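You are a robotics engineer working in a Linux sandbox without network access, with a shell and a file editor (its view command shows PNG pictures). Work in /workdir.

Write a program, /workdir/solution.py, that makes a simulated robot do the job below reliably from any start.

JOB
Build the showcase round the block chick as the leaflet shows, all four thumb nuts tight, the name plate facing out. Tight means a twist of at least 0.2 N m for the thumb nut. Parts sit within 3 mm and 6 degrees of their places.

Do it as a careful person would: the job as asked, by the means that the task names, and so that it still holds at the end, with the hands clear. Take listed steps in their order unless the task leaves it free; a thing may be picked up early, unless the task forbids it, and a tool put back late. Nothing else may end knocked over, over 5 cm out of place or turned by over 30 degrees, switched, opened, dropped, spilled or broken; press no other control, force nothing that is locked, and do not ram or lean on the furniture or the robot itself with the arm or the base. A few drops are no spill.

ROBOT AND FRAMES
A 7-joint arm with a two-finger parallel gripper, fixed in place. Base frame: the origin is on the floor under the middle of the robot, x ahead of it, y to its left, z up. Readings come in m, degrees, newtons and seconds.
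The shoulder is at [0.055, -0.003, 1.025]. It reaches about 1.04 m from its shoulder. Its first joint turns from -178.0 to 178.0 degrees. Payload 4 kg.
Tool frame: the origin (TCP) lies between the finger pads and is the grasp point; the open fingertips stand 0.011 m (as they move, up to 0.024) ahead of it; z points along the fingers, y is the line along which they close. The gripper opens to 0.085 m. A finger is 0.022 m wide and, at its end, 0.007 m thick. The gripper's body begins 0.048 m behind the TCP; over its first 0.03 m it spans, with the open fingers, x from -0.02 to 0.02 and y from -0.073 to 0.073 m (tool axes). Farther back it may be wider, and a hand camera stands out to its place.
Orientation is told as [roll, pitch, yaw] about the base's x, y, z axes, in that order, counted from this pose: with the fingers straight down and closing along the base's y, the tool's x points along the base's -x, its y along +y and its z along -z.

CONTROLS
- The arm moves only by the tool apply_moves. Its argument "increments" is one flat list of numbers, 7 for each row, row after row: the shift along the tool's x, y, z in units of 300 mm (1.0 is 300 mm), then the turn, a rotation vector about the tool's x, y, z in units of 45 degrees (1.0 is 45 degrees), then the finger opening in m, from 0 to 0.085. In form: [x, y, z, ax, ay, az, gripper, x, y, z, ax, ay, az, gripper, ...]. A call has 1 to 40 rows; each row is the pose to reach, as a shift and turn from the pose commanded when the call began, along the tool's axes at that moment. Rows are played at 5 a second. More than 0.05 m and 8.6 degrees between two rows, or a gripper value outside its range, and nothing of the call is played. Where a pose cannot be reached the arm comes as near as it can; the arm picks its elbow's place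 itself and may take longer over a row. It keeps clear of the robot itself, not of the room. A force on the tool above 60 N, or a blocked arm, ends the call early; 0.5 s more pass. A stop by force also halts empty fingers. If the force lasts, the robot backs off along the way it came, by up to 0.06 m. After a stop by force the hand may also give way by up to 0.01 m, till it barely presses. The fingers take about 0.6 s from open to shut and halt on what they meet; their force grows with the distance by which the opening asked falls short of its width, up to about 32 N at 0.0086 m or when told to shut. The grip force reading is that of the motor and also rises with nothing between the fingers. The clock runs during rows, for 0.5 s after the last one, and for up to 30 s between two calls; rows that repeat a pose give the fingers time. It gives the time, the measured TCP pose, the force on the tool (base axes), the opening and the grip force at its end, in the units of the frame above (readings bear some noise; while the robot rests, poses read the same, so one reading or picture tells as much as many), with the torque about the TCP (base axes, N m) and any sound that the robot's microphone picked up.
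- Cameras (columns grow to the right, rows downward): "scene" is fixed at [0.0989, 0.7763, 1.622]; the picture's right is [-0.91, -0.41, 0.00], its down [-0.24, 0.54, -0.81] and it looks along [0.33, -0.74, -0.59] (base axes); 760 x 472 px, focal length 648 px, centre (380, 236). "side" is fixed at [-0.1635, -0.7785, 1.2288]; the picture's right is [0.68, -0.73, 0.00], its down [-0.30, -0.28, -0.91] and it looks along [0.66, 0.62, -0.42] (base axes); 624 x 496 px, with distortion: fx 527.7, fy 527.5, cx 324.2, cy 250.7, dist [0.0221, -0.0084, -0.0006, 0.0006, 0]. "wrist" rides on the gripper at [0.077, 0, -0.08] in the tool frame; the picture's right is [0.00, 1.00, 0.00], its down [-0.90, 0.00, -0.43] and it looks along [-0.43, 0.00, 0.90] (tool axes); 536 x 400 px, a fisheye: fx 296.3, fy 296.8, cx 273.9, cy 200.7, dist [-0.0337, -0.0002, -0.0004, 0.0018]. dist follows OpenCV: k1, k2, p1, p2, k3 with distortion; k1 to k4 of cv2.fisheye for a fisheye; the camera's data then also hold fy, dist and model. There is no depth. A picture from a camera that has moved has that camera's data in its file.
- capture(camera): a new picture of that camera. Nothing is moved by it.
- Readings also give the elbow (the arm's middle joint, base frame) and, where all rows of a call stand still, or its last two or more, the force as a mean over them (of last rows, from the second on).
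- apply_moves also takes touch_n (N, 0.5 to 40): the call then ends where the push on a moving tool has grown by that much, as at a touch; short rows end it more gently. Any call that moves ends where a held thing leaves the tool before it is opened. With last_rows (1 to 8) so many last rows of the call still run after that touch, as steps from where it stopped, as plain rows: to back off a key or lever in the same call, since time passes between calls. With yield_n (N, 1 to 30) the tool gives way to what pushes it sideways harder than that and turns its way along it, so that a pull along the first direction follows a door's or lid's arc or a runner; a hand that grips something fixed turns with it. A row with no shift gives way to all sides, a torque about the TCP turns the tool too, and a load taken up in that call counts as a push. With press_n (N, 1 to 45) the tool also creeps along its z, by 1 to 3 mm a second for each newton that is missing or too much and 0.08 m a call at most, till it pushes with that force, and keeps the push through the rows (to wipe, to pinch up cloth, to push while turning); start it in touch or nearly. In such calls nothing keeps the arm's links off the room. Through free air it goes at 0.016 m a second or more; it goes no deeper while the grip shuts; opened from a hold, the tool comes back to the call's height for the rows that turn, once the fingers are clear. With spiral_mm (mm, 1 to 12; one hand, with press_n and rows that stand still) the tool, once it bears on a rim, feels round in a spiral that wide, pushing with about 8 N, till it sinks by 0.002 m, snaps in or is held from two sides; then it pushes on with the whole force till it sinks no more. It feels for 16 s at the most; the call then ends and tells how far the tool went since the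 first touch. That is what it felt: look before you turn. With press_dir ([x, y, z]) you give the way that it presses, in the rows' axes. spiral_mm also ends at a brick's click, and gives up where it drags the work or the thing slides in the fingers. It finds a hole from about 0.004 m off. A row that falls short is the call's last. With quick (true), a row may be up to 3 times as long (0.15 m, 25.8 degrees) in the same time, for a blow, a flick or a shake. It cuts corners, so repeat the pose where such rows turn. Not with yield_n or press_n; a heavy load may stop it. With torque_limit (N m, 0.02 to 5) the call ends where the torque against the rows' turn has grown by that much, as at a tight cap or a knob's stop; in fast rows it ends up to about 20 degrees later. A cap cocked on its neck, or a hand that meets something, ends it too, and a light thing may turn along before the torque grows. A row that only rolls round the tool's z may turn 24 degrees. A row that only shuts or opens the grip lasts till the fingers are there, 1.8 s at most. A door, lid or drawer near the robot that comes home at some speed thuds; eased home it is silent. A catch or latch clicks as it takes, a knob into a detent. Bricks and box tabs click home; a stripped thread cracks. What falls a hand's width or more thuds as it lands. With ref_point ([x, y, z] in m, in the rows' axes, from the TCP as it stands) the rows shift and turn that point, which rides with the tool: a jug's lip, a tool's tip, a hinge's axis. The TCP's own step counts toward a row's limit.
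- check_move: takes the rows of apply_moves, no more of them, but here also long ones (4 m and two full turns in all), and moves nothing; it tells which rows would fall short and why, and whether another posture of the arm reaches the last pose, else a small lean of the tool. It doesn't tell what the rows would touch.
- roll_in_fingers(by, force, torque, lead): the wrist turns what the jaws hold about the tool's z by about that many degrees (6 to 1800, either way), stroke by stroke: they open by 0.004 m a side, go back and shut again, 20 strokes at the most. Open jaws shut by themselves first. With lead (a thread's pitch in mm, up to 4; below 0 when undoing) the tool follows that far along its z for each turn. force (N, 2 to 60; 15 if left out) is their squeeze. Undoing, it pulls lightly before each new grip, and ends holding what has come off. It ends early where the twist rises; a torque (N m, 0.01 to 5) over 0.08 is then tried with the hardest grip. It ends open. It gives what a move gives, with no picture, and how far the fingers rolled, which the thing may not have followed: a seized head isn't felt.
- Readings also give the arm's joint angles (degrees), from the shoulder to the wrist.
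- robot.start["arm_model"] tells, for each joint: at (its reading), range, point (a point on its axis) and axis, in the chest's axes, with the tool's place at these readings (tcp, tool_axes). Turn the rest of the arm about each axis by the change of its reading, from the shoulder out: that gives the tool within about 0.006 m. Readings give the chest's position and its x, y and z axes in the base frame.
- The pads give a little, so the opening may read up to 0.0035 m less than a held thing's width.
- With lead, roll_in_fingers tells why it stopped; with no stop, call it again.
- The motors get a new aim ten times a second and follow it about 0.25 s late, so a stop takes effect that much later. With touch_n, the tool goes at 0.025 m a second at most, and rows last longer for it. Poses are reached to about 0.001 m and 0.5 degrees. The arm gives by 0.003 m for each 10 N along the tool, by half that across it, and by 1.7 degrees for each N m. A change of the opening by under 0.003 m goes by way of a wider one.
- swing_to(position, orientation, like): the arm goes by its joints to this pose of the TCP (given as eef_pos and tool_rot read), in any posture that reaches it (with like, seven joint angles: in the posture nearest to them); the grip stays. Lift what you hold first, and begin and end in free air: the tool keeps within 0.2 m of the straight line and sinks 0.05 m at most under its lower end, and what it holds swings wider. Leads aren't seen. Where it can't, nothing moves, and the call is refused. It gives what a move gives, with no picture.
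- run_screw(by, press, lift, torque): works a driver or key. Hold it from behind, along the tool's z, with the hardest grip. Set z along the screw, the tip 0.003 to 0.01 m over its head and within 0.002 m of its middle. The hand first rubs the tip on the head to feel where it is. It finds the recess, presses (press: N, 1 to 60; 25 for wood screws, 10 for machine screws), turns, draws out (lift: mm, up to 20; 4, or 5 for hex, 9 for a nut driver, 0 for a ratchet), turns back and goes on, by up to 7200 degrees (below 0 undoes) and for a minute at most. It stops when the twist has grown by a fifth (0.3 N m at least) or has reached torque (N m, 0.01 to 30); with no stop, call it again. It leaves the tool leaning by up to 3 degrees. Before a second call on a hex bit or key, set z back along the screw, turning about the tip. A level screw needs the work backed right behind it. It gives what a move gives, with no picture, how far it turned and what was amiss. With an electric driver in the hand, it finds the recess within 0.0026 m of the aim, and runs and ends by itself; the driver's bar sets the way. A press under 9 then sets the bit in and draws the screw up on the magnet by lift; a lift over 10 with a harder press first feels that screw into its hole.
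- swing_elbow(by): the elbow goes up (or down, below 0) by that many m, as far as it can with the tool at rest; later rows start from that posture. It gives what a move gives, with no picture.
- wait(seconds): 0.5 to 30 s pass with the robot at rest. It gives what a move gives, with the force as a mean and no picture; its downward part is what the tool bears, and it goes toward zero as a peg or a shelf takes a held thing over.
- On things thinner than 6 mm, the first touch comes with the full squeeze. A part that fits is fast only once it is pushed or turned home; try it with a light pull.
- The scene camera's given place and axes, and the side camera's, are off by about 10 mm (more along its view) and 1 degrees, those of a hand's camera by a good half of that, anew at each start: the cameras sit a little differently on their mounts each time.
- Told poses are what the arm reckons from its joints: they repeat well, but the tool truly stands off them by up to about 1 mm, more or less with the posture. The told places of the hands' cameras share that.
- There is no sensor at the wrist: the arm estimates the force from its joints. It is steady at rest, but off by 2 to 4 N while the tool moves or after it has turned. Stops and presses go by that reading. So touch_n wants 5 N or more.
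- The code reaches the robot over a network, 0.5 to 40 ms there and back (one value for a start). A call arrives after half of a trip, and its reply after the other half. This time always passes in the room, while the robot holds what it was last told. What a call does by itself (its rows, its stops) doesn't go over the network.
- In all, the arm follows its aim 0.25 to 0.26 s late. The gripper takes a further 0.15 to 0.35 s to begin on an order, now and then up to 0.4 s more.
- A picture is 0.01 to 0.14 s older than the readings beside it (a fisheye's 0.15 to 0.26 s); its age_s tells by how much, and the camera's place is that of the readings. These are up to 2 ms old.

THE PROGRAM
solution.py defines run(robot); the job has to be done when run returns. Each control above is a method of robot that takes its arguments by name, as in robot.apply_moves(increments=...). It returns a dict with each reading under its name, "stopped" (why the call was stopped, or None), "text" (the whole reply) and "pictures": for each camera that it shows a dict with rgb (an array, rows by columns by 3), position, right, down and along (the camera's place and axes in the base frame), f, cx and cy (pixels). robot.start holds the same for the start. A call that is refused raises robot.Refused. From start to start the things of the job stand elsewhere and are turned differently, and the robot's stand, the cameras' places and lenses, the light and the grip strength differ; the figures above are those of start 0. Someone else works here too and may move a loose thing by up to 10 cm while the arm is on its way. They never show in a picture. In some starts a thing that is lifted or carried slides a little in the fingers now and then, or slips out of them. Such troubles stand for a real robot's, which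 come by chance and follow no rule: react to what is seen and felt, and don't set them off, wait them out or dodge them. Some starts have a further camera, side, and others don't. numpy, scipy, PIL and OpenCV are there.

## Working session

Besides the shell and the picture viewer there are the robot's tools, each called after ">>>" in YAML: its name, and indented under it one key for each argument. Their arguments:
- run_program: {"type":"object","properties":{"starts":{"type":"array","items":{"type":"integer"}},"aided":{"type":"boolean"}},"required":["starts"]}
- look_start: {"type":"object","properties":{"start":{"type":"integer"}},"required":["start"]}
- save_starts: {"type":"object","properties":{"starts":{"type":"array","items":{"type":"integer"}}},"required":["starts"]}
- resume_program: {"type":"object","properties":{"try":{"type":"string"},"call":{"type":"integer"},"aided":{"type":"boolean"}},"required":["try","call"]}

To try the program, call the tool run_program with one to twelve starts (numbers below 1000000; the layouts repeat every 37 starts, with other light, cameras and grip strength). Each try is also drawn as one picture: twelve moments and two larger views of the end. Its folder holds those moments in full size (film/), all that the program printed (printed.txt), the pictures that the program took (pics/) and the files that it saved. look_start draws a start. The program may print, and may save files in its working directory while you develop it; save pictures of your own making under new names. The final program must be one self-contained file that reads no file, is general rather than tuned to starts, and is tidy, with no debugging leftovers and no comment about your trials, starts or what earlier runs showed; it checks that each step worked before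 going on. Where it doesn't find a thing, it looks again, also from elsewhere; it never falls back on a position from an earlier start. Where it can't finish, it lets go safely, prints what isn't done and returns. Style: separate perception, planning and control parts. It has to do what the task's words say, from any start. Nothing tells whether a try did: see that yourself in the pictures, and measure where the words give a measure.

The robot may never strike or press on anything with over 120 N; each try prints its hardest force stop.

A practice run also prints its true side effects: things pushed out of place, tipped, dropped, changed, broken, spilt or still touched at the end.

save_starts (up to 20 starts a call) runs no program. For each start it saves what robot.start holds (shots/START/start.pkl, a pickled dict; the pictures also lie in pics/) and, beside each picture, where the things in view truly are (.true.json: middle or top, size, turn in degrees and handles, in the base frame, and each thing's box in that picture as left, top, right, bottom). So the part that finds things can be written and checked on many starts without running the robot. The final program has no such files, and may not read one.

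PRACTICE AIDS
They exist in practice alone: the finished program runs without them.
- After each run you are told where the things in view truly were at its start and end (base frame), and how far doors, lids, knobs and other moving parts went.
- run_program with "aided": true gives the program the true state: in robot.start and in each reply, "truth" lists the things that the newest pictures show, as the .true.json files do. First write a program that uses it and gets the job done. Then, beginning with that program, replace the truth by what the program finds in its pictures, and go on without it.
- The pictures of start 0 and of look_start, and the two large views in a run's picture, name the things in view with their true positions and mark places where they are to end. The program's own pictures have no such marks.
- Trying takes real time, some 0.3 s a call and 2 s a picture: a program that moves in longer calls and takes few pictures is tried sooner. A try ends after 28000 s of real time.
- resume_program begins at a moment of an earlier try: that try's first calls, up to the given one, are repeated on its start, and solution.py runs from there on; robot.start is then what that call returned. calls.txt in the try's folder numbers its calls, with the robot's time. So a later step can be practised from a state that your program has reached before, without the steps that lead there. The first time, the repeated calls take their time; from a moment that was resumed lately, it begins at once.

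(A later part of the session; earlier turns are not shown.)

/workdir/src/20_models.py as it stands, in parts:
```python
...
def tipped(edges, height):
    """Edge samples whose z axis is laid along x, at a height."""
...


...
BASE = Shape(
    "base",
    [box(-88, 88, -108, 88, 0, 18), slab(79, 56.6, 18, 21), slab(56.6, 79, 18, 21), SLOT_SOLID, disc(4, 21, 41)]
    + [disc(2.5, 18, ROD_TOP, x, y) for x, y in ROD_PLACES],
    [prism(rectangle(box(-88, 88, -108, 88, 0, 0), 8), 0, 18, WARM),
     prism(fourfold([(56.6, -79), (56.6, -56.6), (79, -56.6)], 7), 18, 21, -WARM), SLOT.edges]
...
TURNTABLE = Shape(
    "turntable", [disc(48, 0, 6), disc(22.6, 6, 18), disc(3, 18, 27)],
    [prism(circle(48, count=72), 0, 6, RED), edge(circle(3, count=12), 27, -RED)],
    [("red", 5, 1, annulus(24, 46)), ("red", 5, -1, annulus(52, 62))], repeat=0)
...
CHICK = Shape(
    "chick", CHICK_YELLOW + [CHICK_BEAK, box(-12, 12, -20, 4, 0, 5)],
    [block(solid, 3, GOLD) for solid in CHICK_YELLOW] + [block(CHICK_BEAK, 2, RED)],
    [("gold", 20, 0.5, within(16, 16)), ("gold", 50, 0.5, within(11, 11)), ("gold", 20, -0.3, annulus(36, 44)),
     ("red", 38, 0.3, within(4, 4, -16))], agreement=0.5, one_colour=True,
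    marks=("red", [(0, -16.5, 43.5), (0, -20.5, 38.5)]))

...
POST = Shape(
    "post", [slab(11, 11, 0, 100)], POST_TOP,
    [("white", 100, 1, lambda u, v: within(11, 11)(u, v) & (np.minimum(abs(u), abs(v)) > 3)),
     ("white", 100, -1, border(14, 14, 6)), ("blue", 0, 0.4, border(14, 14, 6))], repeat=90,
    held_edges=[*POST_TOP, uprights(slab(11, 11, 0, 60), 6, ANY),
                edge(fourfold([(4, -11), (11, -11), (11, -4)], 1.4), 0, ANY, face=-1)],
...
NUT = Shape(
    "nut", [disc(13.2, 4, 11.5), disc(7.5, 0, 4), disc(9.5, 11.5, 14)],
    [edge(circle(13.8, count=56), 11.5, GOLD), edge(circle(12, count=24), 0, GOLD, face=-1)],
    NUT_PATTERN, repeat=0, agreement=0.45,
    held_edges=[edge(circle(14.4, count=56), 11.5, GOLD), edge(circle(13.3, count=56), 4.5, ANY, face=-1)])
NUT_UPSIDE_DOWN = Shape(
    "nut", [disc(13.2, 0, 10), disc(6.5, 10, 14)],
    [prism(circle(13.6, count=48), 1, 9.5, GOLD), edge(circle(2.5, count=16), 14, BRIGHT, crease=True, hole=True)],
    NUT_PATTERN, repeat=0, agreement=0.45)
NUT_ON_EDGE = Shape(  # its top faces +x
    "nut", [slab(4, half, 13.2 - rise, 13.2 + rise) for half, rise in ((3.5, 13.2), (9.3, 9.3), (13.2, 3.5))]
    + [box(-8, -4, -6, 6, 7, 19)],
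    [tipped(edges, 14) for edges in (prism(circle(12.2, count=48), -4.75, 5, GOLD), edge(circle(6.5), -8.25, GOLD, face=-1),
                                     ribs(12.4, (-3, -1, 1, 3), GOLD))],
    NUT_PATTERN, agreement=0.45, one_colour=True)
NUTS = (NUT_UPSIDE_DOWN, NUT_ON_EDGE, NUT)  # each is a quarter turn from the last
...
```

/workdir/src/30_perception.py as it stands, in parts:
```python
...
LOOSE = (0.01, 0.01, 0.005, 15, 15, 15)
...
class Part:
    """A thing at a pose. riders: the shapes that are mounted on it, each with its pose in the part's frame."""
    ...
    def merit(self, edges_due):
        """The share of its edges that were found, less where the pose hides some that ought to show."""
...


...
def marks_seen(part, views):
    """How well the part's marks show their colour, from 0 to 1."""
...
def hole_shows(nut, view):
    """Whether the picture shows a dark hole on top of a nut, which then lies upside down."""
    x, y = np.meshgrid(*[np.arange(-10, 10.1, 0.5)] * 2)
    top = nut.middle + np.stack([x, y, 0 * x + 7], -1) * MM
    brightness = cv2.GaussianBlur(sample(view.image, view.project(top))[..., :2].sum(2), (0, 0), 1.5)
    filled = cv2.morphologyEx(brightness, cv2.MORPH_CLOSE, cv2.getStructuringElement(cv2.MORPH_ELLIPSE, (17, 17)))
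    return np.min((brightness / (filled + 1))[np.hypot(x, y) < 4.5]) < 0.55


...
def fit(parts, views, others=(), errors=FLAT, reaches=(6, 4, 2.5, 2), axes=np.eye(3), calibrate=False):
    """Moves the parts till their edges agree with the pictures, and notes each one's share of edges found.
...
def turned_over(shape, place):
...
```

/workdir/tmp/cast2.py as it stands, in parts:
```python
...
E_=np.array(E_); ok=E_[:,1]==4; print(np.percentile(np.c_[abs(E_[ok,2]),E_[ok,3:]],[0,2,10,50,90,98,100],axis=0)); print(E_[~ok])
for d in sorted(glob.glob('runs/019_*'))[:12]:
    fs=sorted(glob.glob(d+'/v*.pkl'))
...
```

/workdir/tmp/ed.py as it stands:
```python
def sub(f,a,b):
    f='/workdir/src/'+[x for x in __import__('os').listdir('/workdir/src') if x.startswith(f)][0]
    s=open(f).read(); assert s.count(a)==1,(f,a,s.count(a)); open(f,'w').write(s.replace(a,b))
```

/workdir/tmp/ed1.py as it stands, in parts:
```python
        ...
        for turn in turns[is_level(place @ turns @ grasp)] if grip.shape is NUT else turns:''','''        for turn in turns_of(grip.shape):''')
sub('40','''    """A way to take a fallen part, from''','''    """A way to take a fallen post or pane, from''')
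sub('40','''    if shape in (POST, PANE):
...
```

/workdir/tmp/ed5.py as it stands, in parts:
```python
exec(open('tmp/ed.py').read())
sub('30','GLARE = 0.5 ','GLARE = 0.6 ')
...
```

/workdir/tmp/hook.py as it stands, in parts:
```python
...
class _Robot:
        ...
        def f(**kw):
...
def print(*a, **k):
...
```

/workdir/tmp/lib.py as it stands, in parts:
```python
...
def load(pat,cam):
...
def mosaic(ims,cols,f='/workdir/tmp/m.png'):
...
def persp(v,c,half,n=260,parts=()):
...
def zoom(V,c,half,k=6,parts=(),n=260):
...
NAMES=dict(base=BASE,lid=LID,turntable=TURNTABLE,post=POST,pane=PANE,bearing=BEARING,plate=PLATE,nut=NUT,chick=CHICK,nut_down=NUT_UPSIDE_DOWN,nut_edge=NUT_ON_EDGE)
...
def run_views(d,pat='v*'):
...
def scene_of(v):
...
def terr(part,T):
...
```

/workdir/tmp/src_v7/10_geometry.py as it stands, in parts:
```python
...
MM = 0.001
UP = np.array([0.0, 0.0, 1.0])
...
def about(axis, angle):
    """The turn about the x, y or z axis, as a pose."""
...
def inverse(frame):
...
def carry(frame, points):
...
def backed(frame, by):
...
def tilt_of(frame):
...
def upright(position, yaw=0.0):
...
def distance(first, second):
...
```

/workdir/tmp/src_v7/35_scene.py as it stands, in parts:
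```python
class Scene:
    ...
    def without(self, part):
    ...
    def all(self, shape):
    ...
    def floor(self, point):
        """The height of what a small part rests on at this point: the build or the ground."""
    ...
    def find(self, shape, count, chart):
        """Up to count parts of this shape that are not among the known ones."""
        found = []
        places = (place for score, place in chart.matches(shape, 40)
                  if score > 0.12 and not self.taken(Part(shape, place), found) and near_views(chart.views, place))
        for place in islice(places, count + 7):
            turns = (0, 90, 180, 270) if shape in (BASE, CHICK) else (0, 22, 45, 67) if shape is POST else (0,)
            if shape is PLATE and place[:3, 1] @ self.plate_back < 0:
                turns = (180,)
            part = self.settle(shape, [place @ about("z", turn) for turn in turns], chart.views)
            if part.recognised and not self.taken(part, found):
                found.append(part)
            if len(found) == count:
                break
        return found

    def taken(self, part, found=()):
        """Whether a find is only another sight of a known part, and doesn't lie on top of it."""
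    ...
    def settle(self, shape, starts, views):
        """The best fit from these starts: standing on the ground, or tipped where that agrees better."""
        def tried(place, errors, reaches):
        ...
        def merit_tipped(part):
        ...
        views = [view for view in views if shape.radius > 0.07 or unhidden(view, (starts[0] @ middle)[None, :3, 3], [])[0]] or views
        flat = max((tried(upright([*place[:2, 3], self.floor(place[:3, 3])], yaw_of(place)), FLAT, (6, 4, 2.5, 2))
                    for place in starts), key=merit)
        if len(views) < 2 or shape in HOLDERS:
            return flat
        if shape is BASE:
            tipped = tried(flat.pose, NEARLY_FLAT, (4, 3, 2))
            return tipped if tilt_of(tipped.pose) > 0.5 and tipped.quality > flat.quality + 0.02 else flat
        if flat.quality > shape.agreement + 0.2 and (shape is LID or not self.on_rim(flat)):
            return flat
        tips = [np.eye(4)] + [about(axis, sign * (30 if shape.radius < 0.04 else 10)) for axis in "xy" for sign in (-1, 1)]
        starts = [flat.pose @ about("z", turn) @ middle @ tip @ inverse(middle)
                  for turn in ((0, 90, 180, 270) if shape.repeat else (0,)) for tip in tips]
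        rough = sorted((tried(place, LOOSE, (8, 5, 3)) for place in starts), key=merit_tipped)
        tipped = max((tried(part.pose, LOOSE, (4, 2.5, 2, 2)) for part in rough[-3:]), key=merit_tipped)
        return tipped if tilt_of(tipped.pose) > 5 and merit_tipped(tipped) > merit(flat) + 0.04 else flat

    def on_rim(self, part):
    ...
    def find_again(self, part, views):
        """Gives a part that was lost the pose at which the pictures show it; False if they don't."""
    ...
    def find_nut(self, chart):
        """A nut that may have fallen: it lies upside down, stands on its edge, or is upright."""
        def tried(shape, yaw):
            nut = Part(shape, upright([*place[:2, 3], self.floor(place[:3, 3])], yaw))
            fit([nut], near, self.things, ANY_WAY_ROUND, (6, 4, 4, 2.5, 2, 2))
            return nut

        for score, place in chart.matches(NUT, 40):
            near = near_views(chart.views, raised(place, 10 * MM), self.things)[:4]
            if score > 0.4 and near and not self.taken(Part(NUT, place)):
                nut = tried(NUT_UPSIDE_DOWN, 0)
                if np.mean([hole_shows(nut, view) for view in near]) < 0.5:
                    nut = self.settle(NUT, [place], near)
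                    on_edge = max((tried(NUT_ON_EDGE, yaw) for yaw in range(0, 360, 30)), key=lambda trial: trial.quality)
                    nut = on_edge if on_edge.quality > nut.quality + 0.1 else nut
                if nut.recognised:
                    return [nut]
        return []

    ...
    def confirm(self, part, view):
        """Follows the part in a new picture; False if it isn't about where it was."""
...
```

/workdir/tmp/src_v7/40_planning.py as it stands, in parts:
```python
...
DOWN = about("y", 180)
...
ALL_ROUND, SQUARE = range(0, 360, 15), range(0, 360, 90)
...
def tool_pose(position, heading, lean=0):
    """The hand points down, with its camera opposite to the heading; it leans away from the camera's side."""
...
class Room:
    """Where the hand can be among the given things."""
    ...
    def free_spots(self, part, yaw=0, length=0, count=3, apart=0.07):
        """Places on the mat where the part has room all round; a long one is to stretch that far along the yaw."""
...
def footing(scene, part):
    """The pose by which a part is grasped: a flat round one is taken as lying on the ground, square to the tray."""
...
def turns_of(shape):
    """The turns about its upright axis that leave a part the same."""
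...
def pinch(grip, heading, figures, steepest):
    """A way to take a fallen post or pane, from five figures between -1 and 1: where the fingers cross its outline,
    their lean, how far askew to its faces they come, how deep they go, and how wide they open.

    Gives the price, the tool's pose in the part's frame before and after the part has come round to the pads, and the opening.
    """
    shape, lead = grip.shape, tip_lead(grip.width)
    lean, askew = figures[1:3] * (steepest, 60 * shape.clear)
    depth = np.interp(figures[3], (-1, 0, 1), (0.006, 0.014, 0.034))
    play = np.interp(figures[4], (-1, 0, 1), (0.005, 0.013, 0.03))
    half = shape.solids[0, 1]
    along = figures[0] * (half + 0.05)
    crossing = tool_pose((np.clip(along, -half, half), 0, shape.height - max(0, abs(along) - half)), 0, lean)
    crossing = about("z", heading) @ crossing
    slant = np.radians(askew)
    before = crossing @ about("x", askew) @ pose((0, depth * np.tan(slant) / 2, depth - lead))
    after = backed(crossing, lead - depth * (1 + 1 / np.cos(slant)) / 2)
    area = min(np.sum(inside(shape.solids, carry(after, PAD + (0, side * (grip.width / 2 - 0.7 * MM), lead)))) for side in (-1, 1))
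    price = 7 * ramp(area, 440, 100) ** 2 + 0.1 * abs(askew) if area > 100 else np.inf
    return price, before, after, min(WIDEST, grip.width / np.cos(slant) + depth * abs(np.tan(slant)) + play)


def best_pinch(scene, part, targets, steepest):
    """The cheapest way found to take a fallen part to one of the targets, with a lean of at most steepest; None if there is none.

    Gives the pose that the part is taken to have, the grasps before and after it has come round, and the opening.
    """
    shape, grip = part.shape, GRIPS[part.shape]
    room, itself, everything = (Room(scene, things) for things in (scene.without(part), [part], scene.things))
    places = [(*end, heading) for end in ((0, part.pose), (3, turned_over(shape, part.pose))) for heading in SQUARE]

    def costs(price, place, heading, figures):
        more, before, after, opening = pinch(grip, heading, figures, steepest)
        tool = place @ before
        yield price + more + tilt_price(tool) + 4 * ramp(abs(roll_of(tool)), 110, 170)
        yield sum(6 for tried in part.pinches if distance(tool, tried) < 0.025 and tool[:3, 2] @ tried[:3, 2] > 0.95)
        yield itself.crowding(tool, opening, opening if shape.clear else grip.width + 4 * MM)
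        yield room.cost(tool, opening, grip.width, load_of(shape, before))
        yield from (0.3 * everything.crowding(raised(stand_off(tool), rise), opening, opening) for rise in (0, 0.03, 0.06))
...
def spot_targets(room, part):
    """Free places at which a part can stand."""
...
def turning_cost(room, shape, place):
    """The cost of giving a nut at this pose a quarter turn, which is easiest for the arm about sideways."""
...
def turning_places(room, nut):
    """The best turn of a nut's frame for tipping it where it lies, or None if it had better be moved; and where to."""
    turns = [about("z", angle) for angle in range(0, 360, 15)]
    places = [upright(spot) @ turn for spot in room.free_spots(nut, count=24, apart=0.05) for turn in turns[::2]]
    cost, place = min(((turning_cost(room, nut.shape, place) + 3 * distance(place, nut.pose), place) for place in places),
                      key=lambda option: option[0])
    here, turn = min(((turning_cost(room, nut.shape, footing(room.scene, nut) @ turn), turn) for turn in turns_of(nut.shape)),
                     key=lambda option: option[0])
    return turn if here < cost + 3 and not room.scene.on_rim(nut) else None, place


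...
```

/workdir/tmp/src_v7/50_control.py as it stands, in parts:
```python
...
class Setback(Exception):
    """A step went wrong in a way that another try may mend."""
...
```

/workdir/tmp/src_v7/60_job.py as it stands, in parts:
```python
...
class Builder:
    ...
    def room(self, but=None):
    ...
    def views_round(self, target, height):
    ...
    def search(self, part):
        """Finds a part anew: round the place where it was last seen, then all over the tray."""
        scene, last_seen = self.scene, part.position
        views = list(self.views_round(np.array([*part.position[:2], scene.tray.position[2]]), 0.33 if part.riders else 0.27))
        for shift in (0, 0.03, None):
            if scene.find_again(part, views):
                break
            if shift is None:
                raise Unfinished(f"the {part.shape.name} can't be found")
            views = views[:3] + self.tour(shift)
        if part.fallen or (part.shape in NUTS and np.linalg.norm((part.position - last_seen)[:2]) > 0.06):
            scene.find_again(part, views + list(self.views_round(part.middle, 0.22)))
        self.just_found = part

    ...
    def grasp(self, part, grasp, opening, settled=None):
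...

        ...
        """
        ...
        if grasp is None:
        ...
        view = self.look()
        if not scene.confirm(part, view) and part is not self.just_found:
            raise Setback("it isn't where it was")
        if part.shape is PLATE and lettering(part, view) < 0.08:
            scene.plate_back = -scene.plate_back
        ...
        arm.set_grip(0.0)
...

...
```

```bash
cd /workdir; f(){ grep -B12 "$2" runs/029_start$1/log.txt | grep -oE " v[0-9]+" | tail -1 | tr -d ' v'; }; grep -h "turntable" runs/029_start126/log.txt | tail -4 | cut -c1-160; grep -n "FOUND False nut" runs/029_start133/log.txt | tail -3 | cut -c1-150; grep "FOUND False nut" runs/029_start121/log.txt | tail -1| cut -c1-150; cat > tmp/z1.py <<'EOF'
exec(open('tmp/lib.py').read())
import re
ims=[]
def at(d,pat,k=-1,half=0.06,true=None):
    L=[l for l in open(f'runs/{d}/log.txt') if re.search(pat,l)][k]; c=int(re.search(r' c(\d+)',L)[1]); p=np.array(re.search(r'\[(.*?)\]',L)[1].split(),float)/1000 if true is None else np.array(true)
    fs=[f for f in sorted(glob.glob(f'runs/{d}/v*.pkl')) if pickle.load(open(f,'rb'))['state']['call']<=c][-(3 if true is None else 12):]
    V=[run_views(d,f.split('/')[-1][:4]+'*')[0] for f in fs]; ims.extend(zoom(V,p+(0,0,.012),half,2,n=260))
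at('029_start108','FOUND False bearing',0,0.04); at('029_start123','FOUND False chick',0); at('029_start135','FOUND False turnt',0,0.08)
at('029_start126','RESULT failed turnt',0,0.09,(0.641,0.157,0.765)); at('029_start133','FOUND False nut',-2,0.03); at('029_start121','FOUND False nut',-1,0.08)
at('029_start120','FOUND False chick',0); at('029_start149','FOUND False chick',0); at('029_start148','FOUND False chick',0)
at('029_start108','FOUND False nut',-2); at('029_start108','FOUND False nut',-1); at('029_start148','FOUND False nut.* t16',0,0.03)
mosaic(ims,6)
EOF
OMP_NUM_THREADS=1 python3 tmp/z1.py
```

```text
 485.4 c301 DROP turntable 13 [588.1 269.7 899.1] y-18.6 t0.3
 485.4 c301 PRINT turntable: forced; trying again
 485.4 c301 SEARCH turntable [688.   48.4 786.9] y-38.5 t0.1
 554.2 c347 RESULT failed turntable the turntable can't be found
122: 304.6 c184 FOUND False nut [ 364.8 -179.9  747.8] y-90.1 t0.0 nut 
135: 330.2 c200 FOUND False nut [307.4 -75.3 738.8] y-90.1 t0.0 nut ERR[ 3.4 -0.3 -7.2] TILT140
153: 375.7 c226 FOUND False nut [ 363.9 -284.8  747.8] y-0.0 t0.0 nut_down ERR[-0.1 -0.8 -1.2] TILT180
 376.4 c238 FOUND False nut [459.4 171.6 749.7] y-28.6 t0.0 nut_edge 
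```

View /workdir/tmp/m.png

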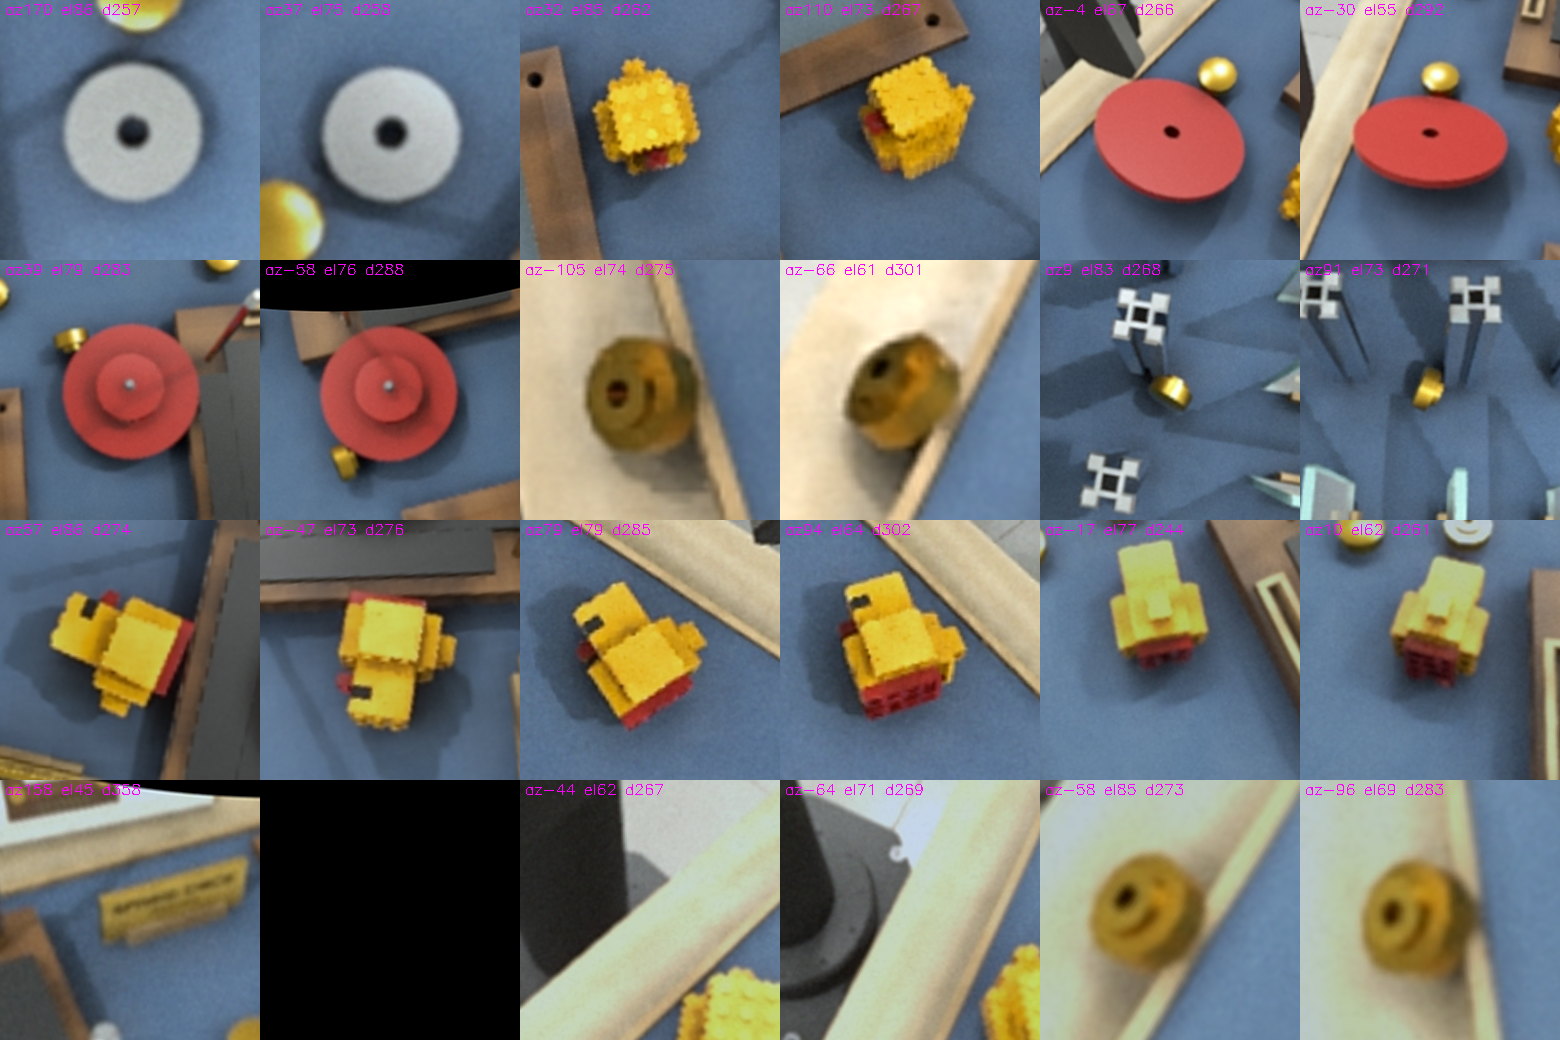

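```bash
cd /workdir; export OMP_NUM_THREADS=1; cat > tmp/ed6.py <<'EOF'
exec(open('tmp/ed.py').read())
sub('20','''marks=("red", [(0, -16.5, 43.5), (0, -20.5, 38.5)]))''','''marks=("red", [(0, -16.5, 43.5), (0, -20.5, 38.5), (4.5, -17, 38.5), (-4.5, -17, 38.5),
                   (12.5, -8, 2), (-12.5, -8, 2), (0, -8, -0.5)]))''')
sub('30','''    x, y = np.meshgrid(*[np.arange(-10, 10.1, 0.5)] * 2)''','''    x, y = np.meshgrid(*[np.arange(-13, 13.1, 0.5)] * 2)''')
sub('30','''[np.hypot(x, y) < 4.5]) < 0.55''','''[np.hypot(x, y) < 7.5]) < 0.55''')
sub('35','''            turns = (0, 90, 180, 270) if shape in (BASE, CHICK) else (0, 22, 45, 67) if shape is POST else (0,)
''','''            turns = {BASE: range(0, 360, 90), CHICK: range(0, 360, 30), POST: (0, 22, 45, 67)}.get(shape, (0,))
''')
sub('35','''        starts = [flat.pose @ about("z", turn) @ middle @ tip @ inverse(middle)
                  for turn in ((0, 90, 180, 270) if shape.repeat else (0,)) for tip in tips]
''','''        starts = [flat.pose @ about("z", turn) @ middle @ tip @ inverse(middle)
                  for turn in ((0, 90, 180, 270) if shape.repeat else (0,)) for tip in tips]
        if shape is CHICK:
            starts += [upright(flat.position + 21 * MM * UP, yaw) @ about("x", 90) @ about("z", side) @ inverse(middle)
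                       for yaw in range(0, 360, 30) for side in range(0, 360, 90)]
''')
sub('35','''        return tipped if tilt_of(tipped.pose) > 5 and merit_tipped(tipped) > merit(flat) + 0.04 else flat
''','''        tipped.fallen = shape is CHICK and tilt_of(tipped.pose) > 50
        return tipped if (tilt_of(tipped.pose) > 5 or not flat.recognised) and merit_tipped(tipped) > merit(flat) + 0.04 else flat
''')
sub('35','''        if flat.quality > shape.agreement + 0.2 and (''','''        if flat.quality > shape.agreement + 0.2 and (''')
sub('35','''        def tried(shape, yaw):
            nut = Part(shape, upright([*place[:2, 3], self.floor(place[:3, 3])], yaw))''','''        def on_edge(yaw):
            nut = Part(NUT_ON_EDGE, upright([*place[:2, 3], self.floor(place[:3, 3])], yaw))''')
sub('35','''                nut = tried(NUT_UPSIDE_DOWN, 0)
                if np.mean([hole_shows(nut, view) for view in near]) < 0.5:
                    nut = self.settle(NUT, [place], near)
                    on_edge = max((tried(NUT_ON_EDGE, yaw) for yaw in range(0, 360, 30)), key=lambda trial: trial.quality)
                    nut = on_edge if on_edge.quality > nut.quality + 0.1 else nut
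                if nut.recognised:
''','''                nut = self.settle(NUT_UPSIDE_DOWN, [place], near)
                if np.mean([hole_shows(nut, view) for view in near]) < 0.5 or tilt_of(nut.pose) > 60:
                    nut, other = self.settle(NUT, [place], near), max(map(on_edge, range(0, 360, 30)), key=lambda trial: trial.quality)
                    nut = other if other.quality > nut.quality + 0.1 or tilt_of(nut.pose) > 60 else nut
                if nut.recognised and not self.taken(nut):
''')
sub('40','''    """A way to take a fallen post or pane, from''','''    """A way to take a fallen part, from''')
sub('40','''    half = shape.solids[0, 1]
    along = figures[0] * (half + 0.05)
    crossing = tool_pose((np.clip(along, -half, half), 0, shape.height - max(0, abs(along) - half)), 0, lean)
''','''    half = shape.solids[0, 1]
    along = figures[0] * (half + min(0.05, shape.height / 2))
    crossing = tool_pose((np.clip(along, -half, half), 0, shape.height - max(0, abs(along) - half)), 0, lean)
''')
sub('40','''    places = [(*end, heading) for end in ((0, part.pose), (3, turned_over(shape, part.pose))) for heading in SQUARE]
''','''    ends = [(0, part.pose)] + [(3, turned_over(shape, part.pose))] * (shape is not CHICK)
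    places = [(*end, heading) for end in ends for heading in SQUARE]
''')
sub('40','''    cost, place = min(((turning_cost(room, nut.shape, place) + 3 * distance(place, nut.pose), place) for place in places),
                      key=lambda option: option[0])
    here, turn = min(((turning_cost(room, nut.shape, footing(room.scene, nut) @ turn), turn) for turn in turns_of(nut.shape)),
                     key=lambda option: option[0])
    return turn if here < cost + 3 and not room.scene.on_rim(nut) else None, place
''','''    there = [max(turning_cost(room, nut.shape, place @ about("z", error)) for error in (-8, 8)) + 3 * distance(place, nut.pose)
             for place in places]
    here = [turning_cost(room, nut.shape, footing(room.scene, nut) @ turn) for turn in turns_of(nut.shape)]
    stay = min(here) < min(there) + 4 and not room.scene.on_rim(nut)
    return turns_of(nut.shape)[np.argmin(here)] if stay else None, places[np.argmin(there)]
''')
sub('40','''    turns = [about("z", angle) for angle in range(0, 360, 15)]
    places = [upright(spot) @ turn for spot in room.free_spots(nut, count=24, apart=0.05) for turn in turns[::2]]
''','''    places = [upright(spot, yaw) for spot in room.free_spots(nut, count=24, apart=0.05) for yaw in range(0, 360, 20)]
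''')
sub('60','''            if scene.find_again(part, views):
                break
''','''            found = scene.find_again(part, views)
            if found and (part.fallen or (part.shape in NUTS and np.linalg.norm((part.position - last_seen)[:2]) > 0.06)):
                found = scene.find_again(part, views + list(self.views_round(part.middle, 0.22))) or part.fallen
            if found:
                break
''')
sub('60','''        if part.fallen or (part.shape in NUTS and np.linalg.norm((part.position - last_seen)[:2]) > 0.06):
            scene.find_again(part, views + list(self.views_round(part.middle, 0.22)))
''','')
sub('60','''        if not scene.confirm(part, view) and part is not self.just_found:
            raise Setback("it isn't where it was")
''','''        as_known = scene.confirm(part, view) and not (part.shape is NUT and hole_shows(part, view))
        if not as_known and part is not self.just_found:
            raise Setback("it doesn't lie as it did")
''')
EOF
python3 tmp/ed6.py; cat > tmp/h1.py <<'EOF'
exec(open('tmp/lib.py').read())
import re
# hole_shows at the stand-off views of nuts
n=0; ims=[]; R={}
for d in sorted(glob.glob('runs/019_*')+glob.glob('runs/029_*')):
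    d=d[5:]
    for l in open(f'runs/{d}/log.txt'):
        m=re.search(r' v(\d+) confirm nut (\w+) q(\S+)/',l)
        if not m: continue
        v=run_views(d,'v%03d*'%int(m[1]))[0]; sc=scene_of(v); tip=carry(v.state['tool'],(0,0,0.08)); p=min(sc.all(NUT),key=lambda p:np.linalg.norm(p.position-tip))
        if p.shape is not NUT: continue
        sc.confirm(p,v); n+=1
        if hole_shows(p,v): im=persp(v,p.middle,0.025,120); cv2.putText(im,d[:3]+d[9:],(2,115),0,0.5,(255,255,255),1); ims.append(im)
print(n,len(ims)); mosaic(ims,12,'/workdir/tmp/m2.png')
EOF
cat > tmp/k1.py <<'EOF'
exec(open('tmp/lib.py').read())
import re
ims=[]
for d in sorted(glob.glob('runs/029_*')):
    d=d[5:]; V=None
    for l in open(f'runs/{d}/log.txt'):
        m=re.match(r'\s*[\d.]+ c(\d+) (SEARCH|FOUND \w+|RESULT failed) (chick|turntable)',l)
        if not m: continue
        if m[2]=='SEARCH': c0=int(m[1]); continue
        sh=NAMES[m[3]]
        if sh is TURNTABLE and m[2][0]!='R': continue
        V=V or run_views(d); W=[v for v in V if c0<v.state['call']<=int(m[1])][:3]; sc=scene_of(W[0]); p=sc.all(sh)[0]; t0=time.time(); ok=sc.find_again(p,W); dt=time.time()-t0
        e,t=terr(p,W[-1].truth); q=p.at(p.pose); fit([q],W,sc.without(p),LOOSE,(2,)); plan=''
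        if p.fallen:
            T=spot_targets(Room(sc,sc.without(p)),p); r=best_pinch(sc,p,T,60) or best_pinch(sc,p,T,76); plan=r and 'lean %.0f tilt %.0f at %s'%(tilt_of(r[2]@DOWN),tilt_of(r[0]@r[1]@DOWN),backed(r[2],-.0235)[:3,3]*1000)
        print(d,ok,sh.name,'tilt %.0f true %d'%(tilt_of(p.pose),t),e,'q%.2f m%.2f %.0fs'%(q.quality,marks_seen(q,W),dt),plan,flush=True); ims+=zoom(W,p.middle,0.05,1,[p],200)
mosaic(ims,8)
EOF
(timeout 500 python3 tmp/h1.py > tmp/o1.txt 2>&1 &); timeout 550 python3 tmp/k1.py; cat tmp/o1.txt
```

```text
029_start108 True chick tilt 0 true 0 [-1.3  -9.12  0.27] q0.83 m0.00 2s 
029_start120 True chick tilt 94 true 90 [-2.96 -2.84  5.1 ] q0.68 m0.67 4s lean 49 tilt 45 at [-0.   -6.75 39.11]
029_start120 True chick tilt 90 true 90 [0.21 0.94 8.17] q0.69 m0.55 4s lean 63 tilt 27 at [15.25 -0.   51.24]
029_start120 True chick tilt 89 true 90 [1.16 0.48 7.77] q0.67 m0.51 4s lean 59 tilt 31 at [-4.98  0.   43.66]
029_start120 True chick tilt 88 true 90 [-1.15  0.59  3.49] q0.74 m0.72 5s lean 60 tilt 28 at [-5.88  0.   42.12]
029_start120 True chick tilt 97 true 90 [0.54 1.5  4.05] q0.75 m0.67 7s lean 63 tilt 34 at [-5.78  0.   42.1 ]
029_start120 True chick tilt 93 true 96 [ 1.29 -0.93  7.05] q0.70 m0.69 5s lean 68 tilt 25 at [15.39 -0.   51.68]
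029_start121 True chick tilt 0 true 0 [ 1.18 -0.84  0.72] q0.84 m0.45 3s 
029_start123 True chick tilt 5 true 0 [ 1.11 -0.67 -0.97] q0.77 m0.79 5s 
029_start123 True chick tilt 0 true 0 [ 0.92 -0.43  1.38] q0.77 m0.53 3s 
029_start126 True turntable tilt 1 true 3 [-0.79 -0.42  0.64] q0.90 m0.00 1s 
029_start133 True chick tilt 0 true 0 [ 0.33 -0.46 -1.2 ] q0.82 m0.57 3s 
029_start135 True turntable tilt 24 true 156 [-6.44  6.47 19.68] q0.91 m0.00 0s 
029_start148 True chick tilt 94 true 90 [-1.35 -0.83  2.56] q0.76 m0.59 5s lean 46 tilt 48 at [-0.   -4.55 38.41]
029_start149 True chick tilt 95 true 90 [ 4.83 -0.83  5.07] q0.79 m0.85 5s lean 49 tilt 47 at [-0.   -6.08 39.54]
029_start149 True chick tilt 92 true 90 [5.24 0.   7.84] q0.71 m0.56 5s lean 46 tilt 46 at [-0.   -6.5  39.11]
029_start149 True chick tilt 90 true 90 [ 2.32 -0.41  4.05] q0.75 m0.58 4s lean 57 tilt 33 at [-15.97   0.    49.97]
029_start149 True chick tilt 90 true 90 [ 0.41 -1.03  2.91] q0.69 m0.59 5s lean 53 tilt 36 at [ 4.42  0.   44.43]
168 17
```

View /workdir/tmp/m.png

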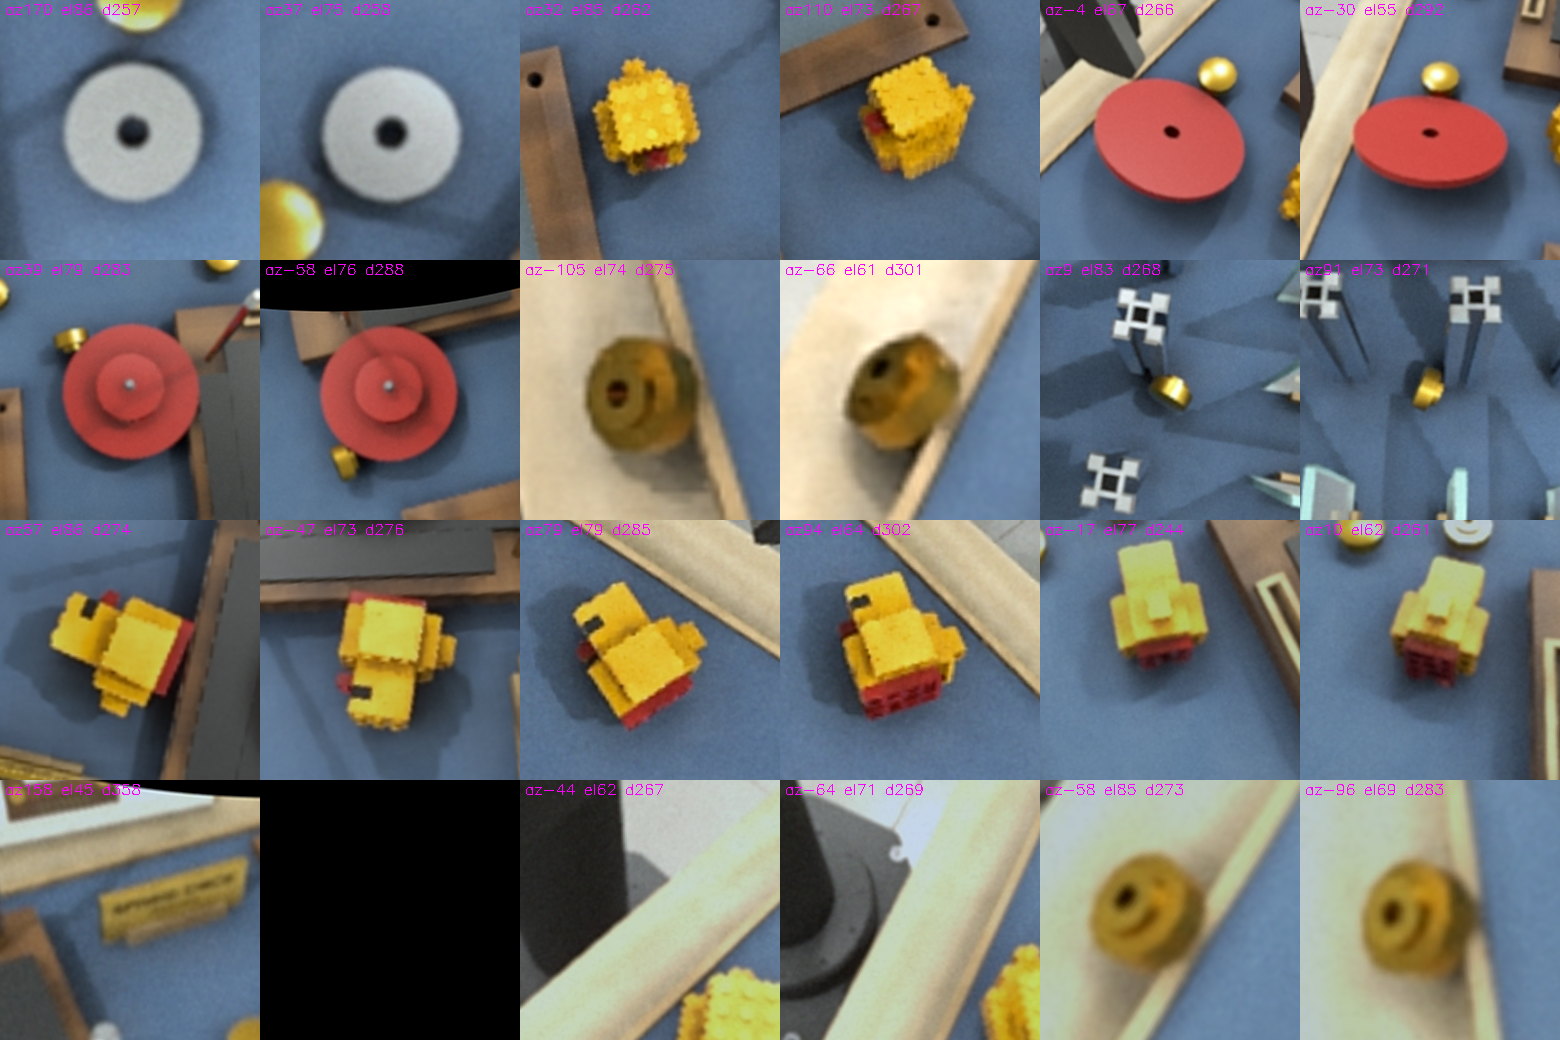

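View /workdir/tmp/m2.png

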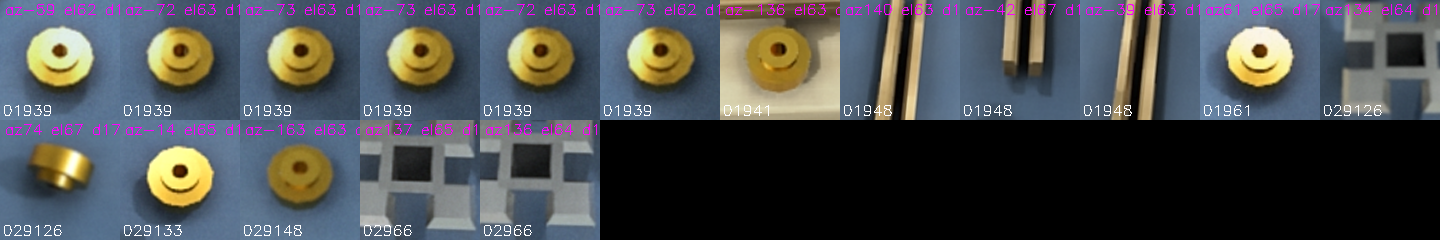

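```bash
cd /workdir && ls src tmp | head -100 && wc -l src/*.py && cat tmp/build.sh && cat tmp/s5.py | head -60
```

```text
src:
10_geometry.py
20_models.py
30_perception.py
35_scene.py
40_planning.py
50_control.py
60_job.py

tmp:
a.txt
a1.py
a10.py
a11.py
a12.py
a2.py
a3.py
a4.py
a5.py
a6.py
a7.py
a8.py
a9.py
b.txt
b1.py
b2.py
b3.py
b4.py
b5.py
b6.py
b7.py
b8.py
b9.py
ba.py
brief.py
build.sh
c1.py
c2.py
c3.py
c4.py
c5.py
cam.py
case0.pkl
case1.pkl
case11.pkl
case2.pkl
case3.pkl
case5.pkl
case7.pkl
case8.pkl
case9.pkl
cast.py
cast2.py
d1.py
d2.py
d3.py
d4.py
e1.py
e2.py
e3.py
e4.py
e5.py
e6.py
e7.py
e8.py
e9.py
ed.py
ed1.py
ed2.py
ed3.py
ed4.py
ed5.py
ed6.py
edit1.py
h1.py
hook.py
k1.py
l.png
leaf.py
lib.py
m.png
m0.png
m1.png
m2.png
m2.py
m29.png
meas.py
mock.py
mock1.txt
mock2.txt
mos.py
mount36.npy
n1.py
n2.py
n3.py
n4.py
n5.py
o.py
o1
o1.txt
    94 src/10_geometry.py
   300 src/20_models.py
   434 src/30_perception.py
   303 src/35_scene.py
   431 src/40_planning.py
   161 src/50_control.py
   484 src/60_job.py
  2207 total
#!/bin/bash
cd /workdir
if [ "$1" = final ]; then cat src/*.py > solution.py; else cat src/*.py tmp/hook.py "$@" > solution.py; fi
python3 -c "import ast;ast.parse(open('solution.py').read())" && wc -l solution.py
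exec(open('tmp/lib.py').read())
for a in sys.argv[1:]:
    d,*g=a.split(':'); s=int(d.split('start')[1]); V=run_views(d,'v0[01]*')[:10]; cam=Camera()
    for v in V:
        v.camera=cam
        if g: v.rgb=np.clip(v.rgb*np.array(g[0].split(','),float),0,255).astype(np.uint8)
    sc=Scene(V[0].state['tray']); sc.camera=cam; t0=time.time(); sc.calibrate(V); sc.take_stock(V); sc.recalibrate(V)
    T=truth(s); E=[(p.shape.name,np.abs(terr(p,T)[0]).max()) for p in sc.parts if p.shape is not NUT]; w=max(E,key=lambda e:e[1]); q=min(sc.parts,key=lambda p:p.quality-p.shape.agreement)
    print(a[:3],a[9:],sc.calibrated,[x.name for x in sc.missing()],'worst %s %.1f'%w,'lowq %s %.2f'%(q.shape.name,q.quality),'near %.2f'%max(distance(near_views(V,p.pose)[0].frame,p.pose) for p in sc.parts),flush=True)
```

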